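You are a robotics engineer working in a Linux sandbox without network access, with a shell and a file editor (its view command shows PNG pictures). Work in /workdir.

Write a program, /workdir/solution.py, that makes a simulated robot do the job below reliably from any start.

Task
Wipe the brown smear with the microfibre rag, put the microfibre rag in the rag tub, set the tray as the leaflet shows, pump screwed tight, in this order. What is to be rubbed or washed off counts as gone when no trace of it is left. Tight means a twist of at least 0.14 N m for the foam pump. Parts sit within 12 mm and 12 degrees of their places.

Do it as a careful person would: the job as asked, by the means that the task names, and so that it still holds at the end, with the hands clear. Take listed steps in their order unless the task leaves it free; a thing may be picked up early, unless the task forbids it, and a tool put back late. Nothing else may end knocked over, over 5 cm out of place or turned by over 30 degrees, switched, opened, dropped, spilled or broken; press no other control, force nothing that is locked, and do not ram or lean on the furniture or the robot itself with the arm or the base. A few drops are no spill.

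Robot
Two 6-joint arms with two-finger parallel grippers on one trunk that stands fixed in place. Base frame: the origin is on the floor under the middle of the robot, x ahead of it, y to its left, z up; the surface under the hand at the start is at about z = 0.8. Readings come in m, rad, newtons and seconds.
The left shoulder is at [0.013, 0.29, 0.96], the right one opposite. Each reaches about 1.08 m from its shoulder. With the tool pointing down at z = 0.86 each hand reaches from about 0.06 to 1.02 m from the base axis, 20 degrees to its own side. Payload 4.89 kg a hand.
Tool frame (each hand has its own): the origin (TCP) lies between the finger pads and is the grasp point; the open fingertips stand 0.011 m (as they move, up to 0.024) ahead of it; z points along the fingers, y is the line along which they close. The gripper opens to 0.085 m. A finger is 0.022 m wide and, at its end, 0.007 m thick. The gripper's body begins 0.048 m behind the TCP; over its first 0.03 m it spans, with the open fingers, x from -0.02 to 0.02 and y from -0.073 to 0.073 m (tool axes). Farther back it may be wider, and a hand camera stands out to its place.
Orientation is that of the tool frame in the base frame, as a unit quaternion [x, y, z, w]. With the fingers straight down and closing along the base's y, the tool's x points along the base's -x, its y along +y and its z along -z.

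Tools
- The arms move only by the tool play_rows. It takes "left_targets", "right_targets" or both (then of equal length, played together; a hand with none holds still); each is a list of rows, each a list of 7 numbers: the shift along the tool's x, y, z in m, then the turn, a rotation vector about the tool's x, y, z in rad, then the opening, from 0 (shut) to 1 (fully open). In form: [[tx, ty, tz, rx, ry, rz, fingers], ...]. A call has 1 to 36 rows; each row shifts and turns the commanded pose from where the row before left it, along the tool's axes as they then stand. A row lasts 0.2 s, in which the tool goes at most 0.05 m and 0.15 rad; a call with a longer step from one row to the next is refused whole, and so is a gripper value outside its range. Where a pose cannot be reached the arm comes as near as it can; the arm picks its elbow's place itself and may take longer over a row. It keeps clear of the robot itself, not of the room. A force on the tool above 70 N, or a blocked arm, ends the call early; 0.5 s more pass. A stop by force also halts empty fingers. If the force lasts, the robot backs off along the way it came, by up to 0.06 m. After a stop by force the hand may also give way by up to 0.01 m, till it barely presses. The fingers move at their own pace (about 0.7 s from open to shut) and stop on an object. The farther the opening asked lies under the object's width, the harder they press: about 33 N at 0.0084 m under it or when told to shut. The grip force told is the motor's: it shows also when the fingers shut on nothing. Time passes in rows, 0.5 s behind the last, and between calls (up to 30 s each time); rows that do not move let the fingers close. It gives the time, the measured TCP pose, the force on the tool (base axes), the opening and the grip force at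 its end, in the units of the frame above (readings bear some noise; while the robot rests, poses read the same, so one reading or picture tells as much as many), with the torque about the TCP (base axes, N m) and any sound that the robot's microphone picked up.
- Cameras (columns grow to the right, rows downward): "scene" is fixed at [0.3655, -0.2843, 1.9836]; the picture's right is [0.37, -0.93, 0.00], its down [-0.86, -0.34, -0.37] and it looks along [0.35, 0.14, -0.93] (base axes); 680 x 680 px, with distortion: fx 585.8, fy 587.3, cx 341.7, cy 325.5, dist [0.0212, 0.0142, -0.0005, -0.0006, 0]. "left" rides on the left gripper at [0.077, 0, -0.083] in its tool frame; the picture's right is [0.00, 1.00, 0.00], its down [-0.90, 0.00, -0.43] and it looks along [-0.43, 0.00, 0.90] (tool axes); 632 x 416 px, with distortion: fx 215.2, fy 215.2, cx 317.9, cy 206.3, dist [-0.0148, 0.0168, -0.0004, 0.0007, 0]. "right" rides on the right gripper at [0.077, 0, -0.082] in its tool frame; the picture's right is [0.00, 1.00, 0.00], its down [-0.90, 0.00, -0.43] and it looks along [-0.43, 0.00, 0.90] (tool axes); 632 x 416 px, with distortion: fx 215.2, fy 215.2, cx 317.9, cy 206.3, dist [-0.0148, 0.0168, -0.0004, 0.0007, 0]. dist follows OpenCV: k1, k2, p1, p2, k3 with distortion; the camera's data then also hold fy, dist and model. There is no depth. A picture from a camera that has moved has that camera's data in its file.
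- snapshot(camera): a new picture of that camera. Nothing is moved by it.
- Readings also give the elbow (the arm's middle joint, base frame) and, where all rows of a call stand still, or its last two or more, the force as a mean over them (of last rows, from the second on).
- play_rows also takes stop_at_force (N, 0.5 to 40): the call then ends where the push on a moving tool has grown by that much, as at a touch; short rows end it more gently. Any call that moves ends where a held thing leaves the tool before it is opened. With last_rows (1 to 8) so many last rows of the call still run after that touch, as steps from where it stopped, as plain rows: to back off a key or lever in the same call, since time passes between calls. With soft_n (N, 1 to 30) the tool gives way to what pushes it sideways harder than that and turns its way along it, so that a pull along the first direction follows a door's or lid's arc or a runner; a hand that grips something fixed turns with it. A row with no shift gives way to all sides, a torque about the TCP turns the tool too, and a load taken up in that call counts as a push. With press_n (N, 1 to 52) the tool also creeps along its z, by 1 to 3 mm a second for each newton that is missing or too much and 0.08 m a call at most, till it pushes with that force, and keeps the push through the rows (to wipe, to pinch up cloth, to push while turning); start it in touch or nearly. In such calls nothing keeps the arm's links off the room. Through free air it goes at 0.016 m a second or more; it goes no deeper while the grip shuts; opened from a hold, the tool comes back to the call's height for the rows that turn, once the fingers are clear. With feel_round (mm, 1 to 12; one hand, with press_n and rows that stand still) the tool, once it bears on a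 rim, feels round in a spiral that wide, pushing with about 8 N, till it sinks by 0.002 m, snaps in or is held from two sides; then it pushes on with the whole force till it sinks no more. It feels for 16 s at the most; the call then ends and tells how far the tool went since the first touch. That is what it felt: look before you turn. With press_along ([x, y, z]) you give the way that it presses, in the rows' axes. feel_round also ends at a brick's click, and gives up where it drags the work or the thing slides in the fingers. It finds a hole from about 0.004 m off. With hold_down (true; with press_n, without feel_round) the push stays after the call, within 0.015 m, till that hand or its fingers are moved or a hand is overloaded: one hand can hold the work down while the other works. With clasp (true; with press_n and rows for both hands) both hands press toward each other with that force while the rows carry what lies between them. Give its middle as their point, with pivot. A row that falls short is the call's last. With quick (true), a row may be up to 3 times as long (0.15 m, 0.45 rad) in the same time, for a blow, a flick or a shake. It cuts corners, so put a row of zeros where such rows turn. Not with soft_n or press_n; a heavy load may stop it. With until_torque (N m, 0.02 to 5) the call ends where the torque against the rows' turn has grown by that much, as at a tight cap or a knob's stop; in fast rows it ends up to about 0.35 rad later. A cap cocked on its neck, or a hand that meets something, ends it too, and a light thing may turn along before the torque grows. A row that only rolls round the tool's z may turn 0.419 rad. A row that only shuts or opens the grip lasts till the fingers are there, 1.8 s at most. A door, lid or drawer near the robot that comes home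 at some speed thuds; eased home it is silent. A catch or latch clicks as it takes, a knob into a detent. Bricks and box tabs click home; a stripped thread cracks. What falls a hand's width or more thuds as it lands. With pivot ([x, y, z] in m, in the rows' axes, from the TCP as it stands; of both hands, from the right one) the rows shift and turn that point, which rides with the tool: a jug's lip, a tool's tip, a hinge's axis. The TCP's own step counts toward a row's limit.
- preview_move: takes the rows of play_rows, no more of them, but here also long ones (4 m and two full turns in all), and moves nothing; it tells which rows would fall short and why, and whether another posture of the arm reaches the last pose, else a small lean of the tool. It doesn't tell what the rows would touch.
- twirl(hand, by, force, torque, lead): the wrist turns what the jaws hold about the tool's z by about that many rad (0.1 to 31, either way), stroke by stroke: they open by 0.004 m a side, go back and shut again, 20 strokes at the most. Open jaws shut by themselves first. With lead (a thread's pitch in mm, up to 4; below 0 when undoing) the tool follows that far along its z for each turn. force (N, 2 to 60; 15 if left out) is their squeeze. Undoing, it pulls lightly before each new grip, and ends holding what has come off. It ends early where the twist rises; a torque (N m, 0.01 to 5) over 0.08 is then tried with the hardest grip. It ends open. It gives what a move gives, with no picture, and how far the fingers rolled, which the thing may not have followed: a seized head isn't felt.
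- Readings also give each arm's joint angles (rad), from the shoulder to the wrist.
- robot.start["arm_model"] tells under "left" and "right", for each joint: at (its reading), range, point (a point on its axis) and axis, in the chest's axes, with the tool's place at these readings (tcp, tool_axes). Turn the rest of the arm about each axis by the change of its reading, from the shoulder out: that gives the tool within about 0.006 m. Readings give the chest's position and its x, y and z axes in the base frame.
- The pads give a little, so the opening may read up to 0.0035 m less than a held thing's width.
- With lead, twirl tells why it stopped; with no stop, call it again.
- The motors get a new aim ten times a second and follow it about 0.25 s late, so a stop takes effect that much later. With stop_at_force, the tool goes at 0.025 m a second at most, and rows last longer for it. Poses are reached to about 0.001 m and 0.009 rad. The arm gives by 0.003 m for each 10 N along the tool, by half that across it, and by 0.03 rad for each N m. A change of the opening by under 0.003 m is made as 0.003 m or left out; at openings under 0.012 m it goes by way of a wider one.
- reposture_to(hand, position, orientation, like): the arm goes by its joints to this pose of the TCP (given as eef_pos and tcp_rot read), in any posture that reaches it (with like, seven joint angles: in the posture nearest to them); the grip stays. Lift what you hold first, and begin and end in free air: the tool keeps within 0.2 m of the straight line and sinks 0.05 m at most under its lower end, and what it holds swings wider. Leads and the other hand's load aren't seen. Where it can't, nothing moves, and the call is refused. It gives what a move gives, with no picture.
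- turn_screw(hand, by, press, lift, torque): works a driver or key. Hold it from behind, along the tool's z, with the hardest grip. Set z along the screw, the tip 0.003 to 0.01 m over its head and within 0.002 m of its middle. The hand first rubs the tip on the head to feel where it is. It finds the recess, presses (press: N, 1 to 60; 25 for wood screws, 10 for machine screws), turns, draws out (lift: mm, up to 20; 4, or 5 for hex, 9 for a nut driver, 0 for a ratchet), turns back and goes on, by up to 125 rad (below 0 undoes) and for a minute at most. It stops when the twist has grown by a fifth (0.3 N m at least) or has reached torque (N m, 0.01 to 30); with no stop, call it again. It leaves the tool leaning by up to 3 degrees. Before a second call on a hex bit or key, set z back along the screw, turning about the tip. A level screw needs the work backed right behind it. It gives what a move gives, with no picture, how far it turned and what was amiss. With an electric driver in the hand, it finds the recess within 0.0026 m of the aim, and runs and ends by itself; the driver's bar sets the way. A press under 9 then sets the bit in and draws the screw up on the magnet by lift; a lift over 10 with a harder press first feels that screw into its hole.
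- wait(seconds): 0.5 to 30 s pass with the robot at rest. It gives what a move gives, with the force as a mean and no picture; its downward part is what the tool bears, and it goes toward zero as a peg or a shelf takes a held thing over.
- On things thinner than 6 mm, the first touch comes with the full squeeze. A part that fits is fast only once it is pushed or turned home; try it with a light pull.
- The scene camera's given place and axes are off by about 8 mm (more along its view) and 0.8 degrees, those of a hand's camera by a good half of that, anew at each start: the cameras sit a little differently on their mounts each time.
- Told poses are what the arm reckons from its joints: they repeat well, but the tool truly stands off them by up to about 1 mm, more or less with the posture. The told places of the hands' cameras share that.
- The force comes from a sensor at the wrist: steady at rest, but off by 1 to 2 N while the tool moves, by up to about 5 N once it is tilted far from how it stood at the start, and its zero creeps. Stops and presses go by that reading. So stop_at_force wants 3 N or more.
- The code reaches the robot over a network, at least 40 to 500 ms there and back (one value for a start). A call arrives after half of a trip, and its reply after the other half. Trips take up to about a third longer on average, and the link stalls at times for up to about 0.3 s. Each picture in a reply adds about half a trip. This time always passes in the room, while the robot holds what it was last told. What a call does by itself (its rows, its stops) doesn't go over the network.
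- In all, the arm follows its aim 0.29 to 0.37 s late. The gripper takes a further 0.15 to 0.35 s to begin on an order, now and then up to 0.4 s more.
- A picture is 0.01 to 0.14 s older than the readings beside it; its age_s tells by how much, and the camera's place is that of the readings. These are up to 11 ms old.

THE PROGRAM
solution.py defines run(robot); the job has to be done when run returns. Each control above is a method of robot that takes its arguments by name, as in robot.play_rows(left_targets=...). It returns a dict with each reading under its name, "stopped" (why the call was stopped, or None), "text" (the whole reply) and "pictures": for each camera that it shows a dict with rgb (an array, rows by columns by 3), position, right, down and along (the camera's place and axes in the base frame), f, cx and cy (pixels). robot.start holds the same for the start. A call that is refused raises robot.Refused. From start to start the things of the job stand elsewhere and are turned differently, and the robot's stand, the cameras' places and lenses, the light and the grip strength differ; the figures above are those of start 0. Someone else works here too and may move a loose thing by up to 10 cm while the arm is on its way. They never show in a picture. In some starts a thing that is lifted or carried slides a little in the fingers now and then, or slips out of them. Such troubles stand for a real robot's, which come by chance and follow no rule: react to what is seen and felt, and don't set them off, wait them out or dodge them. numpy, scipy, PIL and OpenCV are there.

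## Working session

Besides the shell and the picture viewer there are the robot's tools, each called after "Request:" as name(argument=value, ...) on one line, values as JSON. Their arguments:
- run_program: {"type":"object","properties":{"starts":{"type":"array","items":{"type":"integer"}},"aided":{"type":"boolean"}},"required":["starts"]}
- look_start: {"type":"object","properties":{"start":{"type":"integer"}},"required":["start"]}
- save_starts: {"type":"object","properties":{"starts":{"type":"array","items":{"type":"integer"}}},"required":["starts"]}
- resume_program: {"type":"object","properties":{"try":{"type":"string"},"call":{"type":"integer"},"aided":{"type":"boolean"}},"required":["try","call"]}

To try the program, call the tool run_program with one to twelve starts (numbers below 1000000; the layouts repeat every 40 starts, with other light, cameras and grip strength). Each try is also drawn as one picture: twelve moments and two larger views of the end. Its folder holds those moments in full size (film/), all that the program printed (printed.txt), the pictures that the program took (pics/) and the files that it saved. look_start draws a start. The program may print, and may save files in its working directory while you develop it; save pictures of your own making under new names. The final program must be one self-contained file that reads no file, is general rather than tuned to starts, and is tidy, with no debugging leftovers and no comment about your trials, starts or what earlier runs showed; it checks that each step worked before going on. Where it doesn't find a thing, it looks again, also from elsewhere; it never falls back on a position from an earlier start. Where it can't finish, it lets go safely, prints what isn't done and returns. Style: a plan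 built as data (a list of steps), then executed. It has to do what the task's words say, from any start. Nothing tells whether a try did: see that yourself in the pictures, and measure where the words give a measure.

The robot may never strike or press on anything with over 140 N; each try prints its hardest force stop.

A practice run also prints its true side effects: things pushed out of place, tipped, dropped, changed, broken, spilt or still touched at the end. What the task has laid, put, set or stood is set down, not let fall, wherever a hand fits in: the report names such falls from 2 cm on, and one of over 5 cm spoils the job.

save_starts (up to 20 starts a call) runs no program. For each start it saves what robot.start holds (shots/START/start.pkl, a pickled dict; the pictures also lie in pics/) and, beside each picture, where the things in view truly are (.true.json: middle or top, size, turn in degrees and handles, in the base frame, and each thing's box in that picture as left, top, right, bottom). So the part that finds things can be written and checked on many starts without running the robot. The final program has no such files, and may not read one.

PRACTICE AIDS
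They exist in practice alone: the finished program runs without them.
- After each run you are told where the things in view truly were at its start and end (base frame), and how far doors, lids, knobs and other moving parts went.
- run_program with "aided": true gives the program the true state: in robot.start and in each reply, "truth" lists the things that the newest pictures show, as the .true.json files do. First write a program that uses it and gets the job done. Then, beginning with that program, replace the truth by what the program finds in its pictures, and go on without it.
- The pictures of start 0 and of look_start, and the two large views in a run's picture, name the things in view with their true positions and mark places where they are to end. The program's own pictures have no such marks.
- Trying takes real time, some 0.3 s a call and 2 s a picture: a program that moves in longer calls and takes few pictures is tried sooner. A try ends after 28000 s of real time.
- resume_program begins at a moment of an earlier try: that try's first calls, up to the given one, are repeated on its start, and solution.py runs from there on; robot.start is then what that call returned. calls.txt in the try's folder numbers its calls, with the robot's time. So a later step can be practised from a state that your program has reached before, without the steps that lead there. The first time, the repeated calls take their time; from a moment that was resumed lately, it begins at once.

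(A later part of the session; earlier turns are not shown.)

```bash
cd /workdir && ls && wc -l src/*.py
```

```text
__pycache__
base.py
cal.pkl
cal2.pkl
col.pkl
crop.py
dev.py
dev2.py
ed.py
fixed.pkl
kin.py
lg.py
m0.txt
m1.txt
mk.py
mock.py
mont.py
o.sh
pics
rt.py
runs
shape.py
shots
show.py
slide.py
solution.py
src
src_old
start0
t1.py
t2.py
t3.py
t4.py
t5.py
t6.py
t7.py
t8.py
t9.py
truth.py
util.py
v
wrap.py
    91 src/a_geometry.py
   194 src/b_models.py
   149 src/c_views.py
   283 src/d_fitting.py
   141 src/e_arms.py
   260 src/f_scene.py
   295 src/g_planning.py
   214 src/h_skills.py
   421 src/i_job.py
  2048 total
```

```bash
cd /workdir && cat src/i_job.py
```

```text
# ------------------------------------------------------------------ the job

KINDS = {"tray": "tray", "leaflet": "leaflet", "tub": "tub", "stand": "stand", "bottle": "bottle",
         "block": "block", "dish": "dish", "soap": "soap", "pump": "pump",
         "orange miniature": "orange", "blue miniature": "blue", "pink miniature": "pink",
         "right glass": "glass", "left glass": "glass", "right cover": "cover", "left cover": "cover"}

# Each part's place: on what, where on it, and how deep within it.
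SEATS = {
    "bottle": ("tray", shift(*BOTTLE_MARK, TRAY_FLOOR), 0.0),
    "pump": ("bottle", shift(z=0.021), 0.104),
    "dish": ("tray", shift(z=TRAY_FLOOR), 0.0),
    "soap": ("dish", shift(z=DISH_FLOOR), 0.012),
    "right glass": ("tray", shift(GLASS_MARK[0], -GLASS_MARK[1], TRAY_FLOOR), 0.0),
    "left glass": ("tray", shift(*GLASS_MARK, TRAY_FLOOR), 0.0),
    "right cover": ("right glass", shift(z=0.071), 0.014),
    "left cover": ("left glass", shift(z=0.071), 0.014),
    "block": ("tray", shift(*BLOCK_MARK, TRAY_FLOOR), 0.0),
    "orange miniature": ("block", shift(0, HOLE_PITCH, HOLE_FLOOR), 0.019),
    "blue miniature": ("block", shift(0, 0, HOLE_FLOOR), 0.019),
    "pink miniature": ("block", shift(0, -HOLE_PITCH, HOLE_FLOOR), 0.019),
}

# Views of the whole counter (hand, x, y, yaw, pitch), and of the tray (hand, yaw, pitch).
OVERVIEW = [("left", .45, .25, 0, .07), ("right", .48, -.45, 0, .07), ("right", .89, -.58, 0, .45),
            ("right", .85, -.25, -.17, .42), ("left", .87, .28, .09, .45), ("left", .83, .05, .17, .42)]
TRAY_VIEWS = [("left", 1.22, .15), ("left", -1.4, .32), ("right", -1.22, .15), ("right", 1.4, .32)]

RAG_PAINTS, RAG_OPENING, RAG_ROOM = ("rag", "purple", "leaf"), 0.06, 0.025
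PINCH_HEIGHT, RAG_CARRIED = COUNTER + 0.03, COUNTER + 0.17
LANE, WIPING_PUSH = 0.025, 8.0
SCREWING_PUSH, TIGHT, ROLL_RANGE = 10.0, 0.25, 2.8
THREAD_PITCH, THREAD_TURN = 0.004, 3 * np.pi


def raised(points, height):
    points = np.asarray(points)
    return np.concatenate([points, np.full(points.shape[:-1] + (1,), height)], -1)


class Job(Worker):
    """The steps of the job. Each can be tried again after a setback, and ends only when seen to be done."""

    def __init__(self, robot):
        super().__init__(robot, KINDS)
        self.rag, self.screwed = None, 0.0
        self.dragged = {"tray": np.zeros(3), "tub": np.zeros(3)}

    def survey(self):
        """Calibrate the cameras on the tray, and find the counter's edges, the things, the smear and the rag."""
        scene, tray, views = self.scene, self.scene["tray"], []

        def gaze(hand, *sight):
            if len(views) > 1:
                self.make_way_for(hand)
            self.travel(hand, gazing(*sight))
            views.append(self.arms.view(hand))

        for hand, x, y, yaw, pitch in OVERVIEW:
            self.arms.opening[hand] = FULL_OPENING
            gaze(hand, (x, y, COUNTER), yaw, pitch, 0.43)
        scene.measure_counter(views)
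        if not scene.locate(tray, views):
            raise Setback("the tray is not to be seen")
        scene.locate(scene["leaflet"], views)
        for hand, yaw, pitch in TRAY_VIEWS:
            gaze(hand, tray.middle, yaw, pitch, 0.32)
        close = views[len(OVERVIEW):]
        tray.pose = calibrate(views, marks_aligned(close, tray.pose))
        scene.measure_counter(views[:len(OVERVIEW)])
        for thing in list(scene.things.values())[1:]:
            scene.locate(thing, views)
        scene.locate_smear(views)
        self.rag = scene.patch_of(close, RAG_PAINTS, COUNTER + 0.012, but=[tray])
        if not len(scene.smear) or not len(self.rag):
            raise Setback("the smear or the rag is not to be seen")
        views.clear()
        for thing in scene.things.values():
            if thing.lost:
                self.find(thing)

    def gap_to_smear(self, thing, poses):
        """How near a thing in these poses comes to the smear, seen from above."""
        points = apply(inverse(poses), raised(self.scene.smear[::3], COUNTER + 0.01))
        gaps = np.min([part.distance(points.reshape(-1, 3)) for part in thing.model.solids], axis=0)
        return gaps.reshape(points.shape[:-1]).min(-1)

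    def clear_smear(self):
        """Move aside what stands on the smear, or so near that the rag would sweep it along."""
        scene = self.scene
        for _ in range(12):
            loose = [thing for thing in scene.known() if thing.kind in GRASPS
                     and self.gap_to_smear(thing, thing.pose) < RAG_SWEEP]
            if loose:
                thing = max(loose, key=lambda thing: thing.model.height)
                self.bring(thing, self.aside(thing, 2))
                continue
            scene.locate_smear([self.inspect(raised(scene.smear.mean(0), COUNTER))])
            covering = [scene[name] for name in self.dragged if self.gap_to_smear(scene[name], scene[name].pose) < 0.012]
            if covering:
                self.dragged[covering[0].name] += self.drag(covering[0], self.way_off_smear(covering[0]))
            elif all(self.gap_to_smear(thing, thing.pose) >= RAG_SWEEP for thing in scene.known() if thing.kind in GRASPS):
                return
        raise Setback("the smear cannot be got clear")

    def way_off_smear(self, thing):
        """The short pull that takes the tray or the tub farthest from the smear without meeting anything."""
        ways = 0.04 * SPOKES[::5 if thing.name == "tray" else 45] @ thing.pose[:3, :3].T
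        moved = pose(ways) @ thing.pose
        shells = apply(moved, thing.model.corners)
        free = self.scene.gaps(shells, 0.0, [thing])[:, 1:].min(-1) > 0.005
        return ways[np.argmax(free + self.gap_to_smear(thing, moved))]

    def see_rag(self, view):
        self.rag = self.scene.patch_of([view], RAG_PAINTS, COUNTER + 0.015, but=[self.scene["tray"], self.scene["tub"]])
        return len(self.rag) > 300

    def find_rag(self):
        for spot in [raised(self.rag.mean(0), COUNTER)] * bool(len(self.rag)) + [self.scene["tray"].middle] + SWEEP[::-1]:
            if self.see_rag(self.inspect(spot, distance=0.38)):
                return
        raise Setback("the rag is nowhere to be seen")

    def plan_pinch(self):
        """The hand, and the tool's pose, for pinching the rag across its middle and taking it to the tub."""
        middle = self.rag.mean(0)
        along = heading(np.linalg.svd(self.rag - middle, full_matrices=False)[2][0])
        inner = self.rag[np.argsort(norm(self.rag - middle))[[0, 20, 50, 90, 140, 200]]]
        options = []
        for hand in HANDS:
            onward = self.planner.stance(hand, [raised(self.scene["tub"].middle[:2], PINCH_HEIGHT + 0.02)], 0.03)[0]
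            for point in raised(inner, PINCH_HEIGHT):
                cost, turn = self.planner.stance(hand, [point], RAG_OPENING, along + ENDS)
                options.append((cost + onward + 20 * norm(point[:2] - middle), hand, pose(point) @ turn))
        cost, hand, tool = min(options, key=lambda option: option[0])
        if np.isinf(cost):
            raise Setback("the rag is out of reach")
        return hand, tool

    def take_rag(self):
        """Pinch the rag up from wherever it lies."""
        for _ in range(5):
            if self.has_rag:
                return
            if len(self.rag) <= 300:
                self.find_rag()
            hand, tool = self.plan_pinch()
            middle = self.rag.mean(0)
            self.make_way_for(hand)
            self.arms.opening[hand] = RAG_OPENING
            self.travel(hand, shift(z=0.15) @ tool)
            if not self.see_rag(self.look(hand)) or norm(self.rag.mean(0) - middle) > 0.02:
                continue
            self.go(hand, shift(z=0.025) @ tool, pace=0.025)
            self.go(hand, shift(z=-0.025) @ tool, pace=0.004, stop_at_force=TOUCH)
            self.arms.set_fingers(hand, 0.0, rows=9, press_n=5, press_along=(-tool[2, :3]).tolist())
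            self.hand, self.has_rag, self.rag = hand, True, self.rag[:1]
            self.go(hand, shift(z=RAG_CARRIED - PINCH_HEIGHT) @ tool, pace=0.025)
        raise Setback("the rag could not be taken")

    def lanes(self, stain):
        """The ends of strokes that cover a stain and keep clear of the things round it."""
        grid = GRID.reshape(-1, 2)
        grid = grid[norm(grid - stain.mean(0)) < 0.2]
        grid = grid[cdist(grid, stain[::3]).min(1) < 0.02]
        grid = grid[self.scene.gaps(raised(grid, COUNTER + 0.015)[:, None], 0.0)[:, 1:].min(-1) > RAG_ROOM]
        low, high = stain[:, 0].min(), stain[:, 0].max()
        count = int((high - low) / LANE) + 1
        lanes = [grid[np.abs(grid[:, 0] - low - (k + 0.5) / count * (high - low)) < GRID_STEP] for k in range(count)]
        return [lane[[lane[:, 1].argmin(), lane[:, 1].argmax()]] for lane in lanes if len(lane)]

    def rub(self, stain):
        """Press the rag on the counter and go to and fro over a stain, lane by lane and back again."""
        hand, lanes = self.hand, self.lanes(stain)
        if not lanes:
            raise Setback("the rag cannot be brought to what is left of the smear")
        points = np.concatenate([stain.mean(0)[None]] + [lane[[0, 1, 0]] for lane in lanes + lanes[::-1]] + [stain.mean(0)[None]])
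        cost, turn = self.planner.stance(hand, raised(np.concatenate(lanes), PINCH_HEIGHT), 0.01)
        if np.isinf(cost):
            raise Setback("the smear is out of reach")
        start = pose(raised(points[0], PINCH_HEIGHT)) @ turn
        self.make_way_for(hand)
        self.travel(hand, shift(z=RAG_CARRIED - PINCH_HEIGHT) @ start)
        self.go(hand, shift(z=0.025) @ start, pace=0.025)
        self.go(hand, shift(z=-0.02) @ start, pace=0.004, stop_at_force=TOUCH)
        strokes = pose(raised(points[1:], self.arms.tool(hand)[2, 3])) @ turn
        stopped = self.go(hand, *strokes, pace=0.02, press_n=WIPING_PUSH, press_along=(-turn[2, :3]).tolist())
        self.go(hand, shift(z=RAG_CARRIED - PINCH_HEIGHT) @ self.arms.tool(hand), pace=0.025)
        if stopped:
            raise Setback(f"the wiping was cut short: {stopped}")

    def over_tub(self):
        """Bring the rag over the middle of the tub, along its length. Gives the pose for letting go."""
        tub = self.scene["tub"]
        point = raised(tub.middle[:2], PINCH_HEIGHT + 0.02)
        yaws = heading(tub.pose[:3, 0]) + np.add.outer(ENDS, [-0.3, 0, 0.3]).ravel()
        cost, turn = self.planner.stance(self.hand, [point], 0.05, yaws)
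        if np.isinf(cost):
            raise Setback("the tub is out of reach")
        self.make_way_for(self.hand)
        self.travel(self.hand, pose(raised(point[:2], RAG_CARRIED + 0.01)) @ turn)
        return pose(point) @ turn

    def wipe_smear(self):
        """Rub till the other hand's camera finds no trace."""
        stain = self.scene.smear
        for _ in range(2):
            self.take_rag()
            self.rub(stain)
            self.over_tub()
            stain = self.scene.traces(self.inspect(raised(self.scene.smear.mean(0), COUNTER), pitch=0.3))
            if not len(stain):
                self.scene.smear = stain
                return
        raise Setback("traces of the smear are left")

    def stow_rag(self):
        """Lower the rag into the tub and see that it lies within the rim."""
        tub = self.scene["tub"]
        for _ in range(4):
            self.take_rag()
            tool, aimed = self.over_tub(), tub.middle
            if not self.scene.track(tub, self.look(self.hand)):
                self.find(tub)
            if norm(tub.middle - aimed) > 0.01:
                continue
            self.go(self.hand, shift(z=0.03) @ tool, pace=0.015)
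            self.go(self.hand, tool, pace=0.005, stop_at_force=TOUCH)
            self.has_rag = False
            self.arms.set_fingers(self.hand, 0.05)
            self.go(self.hand, shift(z=0.12) @ tool, pace=0.015)
            view = self.inspect(tub.middle, pitch=0.0)
            if self.scene.track(tub, view) and self.see_rag(view):
                offsets = np.abs(apply(inverse(tub.pose), raised(self.rag, COUNTER)))[:, :2]
                if np.mean((offsets < tub.model.corners.max(0)[:2]).all(1)) > 0.9:
                    return
        raise Setback("the rag does not lie in the tub")

    def put_back(self, name):
        """Draw the tray or the tub back if it had to make way for the wiping."""
        for _ in range(3):
            if norm(self.dragged[name]) < 0.02:
                return
            self.dragged[name] += self.drag(self.scene[name], -self.dragged[name])
        raise Setback(f"the {name} is not back in its place")

    def goal_of(self, name):
        support, place, sink = SEATS[name]
        places = place @ spin("z", ANY_SIDE) if name == "pump" else self.scene[name].model.alike(place)
        return Goal(places, self.scene[support], sink)

    def seat(self, name, goal=None):
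        """Bring a part to its place, after what it rests on."""
        thing, goal = self.scene[name], goal or self.goal_of(name)
        if goal.support.name in SEATS and name != "pump":
            self.seat(goal.support.name)
        self.bring(thing, goal)
        if thing.model.symmetry == 2 and (inverse(goal.poses[0]) @ thing.pose)[0, 0] < 0:
            thing.pose = thing.pose @ spin("z", np.pi)

    def stand_bottle(self):
        """Stand the bottle on its mark or, if the hands could not screw the pump on there, nearer on the tray."""
        tray = self.scene["tray"]
        places = shift(BOTTLE_MARK[0] - np.array([0, 0.04, 0.08, 0.12]), 0, TRAY_FLOOR)
        costs = [self.planner.steadying(tray.pose @ place)[0] + 3 * bool(k) + 0.3 * k for k, place in enumerate(places)]
        self.seat("bottle", Goal(places[[np.argmin(costs)]], tray))

    def insert_pump(self):
        """Take a close look at how the pump lies, and put it in the bottle."""
        self.scene["pump"].lost, self.screwed = True, 0.0
        self.seat("pump")

    def screw_pump(self):
        """One hand steadies the bottle; the other turns the collar, stroke by stroke, till it is tight."""
        bottle, pump = self.scene["bottle"], self.scene["pump"]
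        if not self.goal_of("pump").met_by(pump) or not bottle.upright:
            self.stand_bottle()
            self.insert_pump()
        cost, hand, tool = self.planner.steadying(bottle.pose)
        if np.isinf(cost):
            raise Setback("the two hands cannot get at the bottle")
        driver, aimed = other(hand), bottle.pose
        self.travel(driver, PARKED[driver])
        self.arms.opening[hand] = opening = self.planner.opening(hand, tool, 0.054)
        self.travel(hand, tool @ shift(z=-STAND_OFF))
        if not self.scene.track(bottle, self.look(hand)) or norm((bottle.pose - aimed)[:3, 3]) > 0.008:
            raise Setback("the bottle is not where it was")
        self.close_on(hand, bottle, pose((bottle.pose - aimed)[:3, 3]) @ tool, 0.054, STEADYING.squeeze)
        try:
            self.tighten(driver)
        finally:
            self.withdraw(hand, opening)
            self.travel(hand, PARKED[hand])

    def collar_grip(self, hand, sense):
        """The grip on the collar, with the nozzle clear of the fingers, that leaves most room to turn; and that room."""
        bottle, pump = self.scene["bottle"], self.scene["pump"]
        foot = raised(bottle.pose[:2, 3], pump.pose[2, 3])
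        tools = pose(foot) @ spin("z", heading(pump.pose[:3, 0]) + ENDS) @ COLLAR_GRIP
        rooms = ROLL_RANGE - sense * Posture(hand, tools).roll
        best = np.argmax(rooms * (rooms < 2 * ROLL_RANGE))
        return tools[best], rooms[best]

    def stroke(self, hand, angle, screwing):
        """Grip the collar, turn it by up to an angle and let go. Gives the turn made and the twist at its end.

        When `screwing`, the hand follows the thread and stops at a good twist. Else it holds the pump clear of it.
        """
        arms, pump = self.arms, self.scene["pump"]
        tool, room = self.collar_grip(hand, np.sign(angle))
        self.travel(hand, tool @ shift(z=-STAND_OFF))
        self.close_on(hand, pump, tool, COLLAR_WIDTH, GRASPS["pump"].squeeze)
        start, idle = arms.tool(hand), arms.torque(hand)[2]
        angle = np.clip(angle, -room, room)
        angles = np.r_[0, 0, 0, np.linspace(0, angle, int(abs(angle) / ROW_TURN) + 2)]
        if screwing:
            stopped = arms.follow(hand, spin("z", angles) @ shift(z=angles * THREAD_PITCH / (2 * np.pi)),
                                  press_n=SCREWING_PUSH, until_torque=TIGHT)
            for _ in range(12 * bool(stopped)):
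                arms.follow(hand, spin("z", np.array([0, 0.02, 0.02, 0.02])))
                if arms.torque(hand)[2] - idle > TIGHT:
                    break
        else:
            arms.follow(hand, shift(z=np.r_[0, np.full(len(angles) - 2, -0.007), 0]) @ spin("z", np.r_[angles[1:], angle]))
        twist = arms.torque(hand)[2] - idle
        turned = Posture(hand, arms.tool(hand)).roll - Posture(hand, start).roll
        pump.move_to(arms.tool(hand) @ inverse(start) @ pump.pose)
        self.withdraw(hand, COLLAR_OPENING)
        return turned, twist

    def tighten(self, hand):
        """Set the nozzle so that the thread will leave it at the front, and screw the pump home."""
        bottle, pump = self.scene["bottle"], self.scene["pump"]
        self.arms.opening[hand] = COLLAR_OPENING
        self.travel(hand, self.collar_grip(hand, 1)[0] @ shift(z=-STAND_OFF))
        pump.votes = 0.1 * pump.votes
        if not self.scene.track(pump, self.look(hand)):
            raise Setback("the pump is not in the bottle")
        for _ in range(10):
            amiss = wrap(heading(pump.pose[:3, 0]) - heading(bottle.pose[:3, 0]) - THREAD_TURN)
            if not self.screwed and abs(amiss) > 0.08:
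                self.stroke(hand, amiss, screwing=False)
                continue
            turned, twist = self.stroke(hand, THREAD_TURN, screwing=True)
            self.screwed += turned
            if twist > TIGHT and self.screwed > THREAD_TURN - 1.0:
                print(f"the pump is tight after {self.screwed:.1f} rad, under a twist of {twist:.2f} N m")
                return
            if twist > TIGHT:
                while self.screwed > 0.1:
                    self.screwed += min(self.stroke(hand, -self.screwed, screwing=True)[0], -0.1)
                self.screwed = 0.0
        raise Setback("the pump does not get tight")

    def check_tray(self):
        """Look at the finished tray from two sides, and mend what is amiss."""
        for side in (np.pi - 0.9, np.pi + 0.9):
            view = self.inspect(self.scene["tray"].middle, side, 0.45, 0.33)
            for name in ("tray", *SEATS):
                if self.scene.agreement(self.scene[name], view)[1] > 0.4:
                    self.scene.track(self.scene[name], view)
        for name in SEATS:
            self.seat(name)

    def let_go(self):
        """Set down whatever is held, on the free counter or else where it was taken from."""
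        if self.held:
            try:
                self.put(self.aside(self.held, 4))
            except Setback:
                if self.held:
                    self.put(Goal(self.origin[None]))

    def park(self):
        self.let_go()
        if self.has_rag:
            self.stow_rag()
        for hand in sorted(HANDS, key=lambda hand: self.arms.tool(hand)[2, 3]):
            self.travel(hand, PARKED[hand])


Step = namedtuple("Step", "purpose action arguments", defaults=[()])
PLAN = [
    Step("find the things", Job.survey),
    Step("clear the smear", Job.clear_smear),
    Step("wipe the smear", Job.wipe_smear),
    Step("put the rag in the tub", Job.stow_rag),
    Step("leave the tub in its place", Job.put_back, ("tub",)),
    Step("leave the tray in its place", Job.put_back, ("tray",)),
    Step("stand the bottle on the tray", Job.stand_bottle),
    Step("put the pump in the bottle", Job.insert_pump),
    Step("screw the pump tight", Job.screw_pump),
    *(Step(f"put the {name} in its place", Job.seat, (name,)) for name in SEATS if name != "pump"),
    Step("check the tray", Job.check_tray),
    Step("clear the hands", Job.park),
]
TRIES = 4


def carry_out(job, step):
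    """Try a step till it is done. Says whether it is."""
    for _ in range(TRIES):
        try:
            job.let_go()
            step.action(job, *step.arguments)
            print(f"done: {step.purpose}")
            return True
        except (Setback, job.arms.robot.Refused) as setback:
            print(f"setback ({step.purpose}): {setback}")
    return False


def run(robot):
    job, undone = Job(robot), []
    for step in PLAN:
        if (PLAN[0] in undone and step is not PLAN[-1]) or not carry_out(job, step):
            undone.append(step)
    for step in undone:
        print(f"NOT DONE: {step.purpose}")
```

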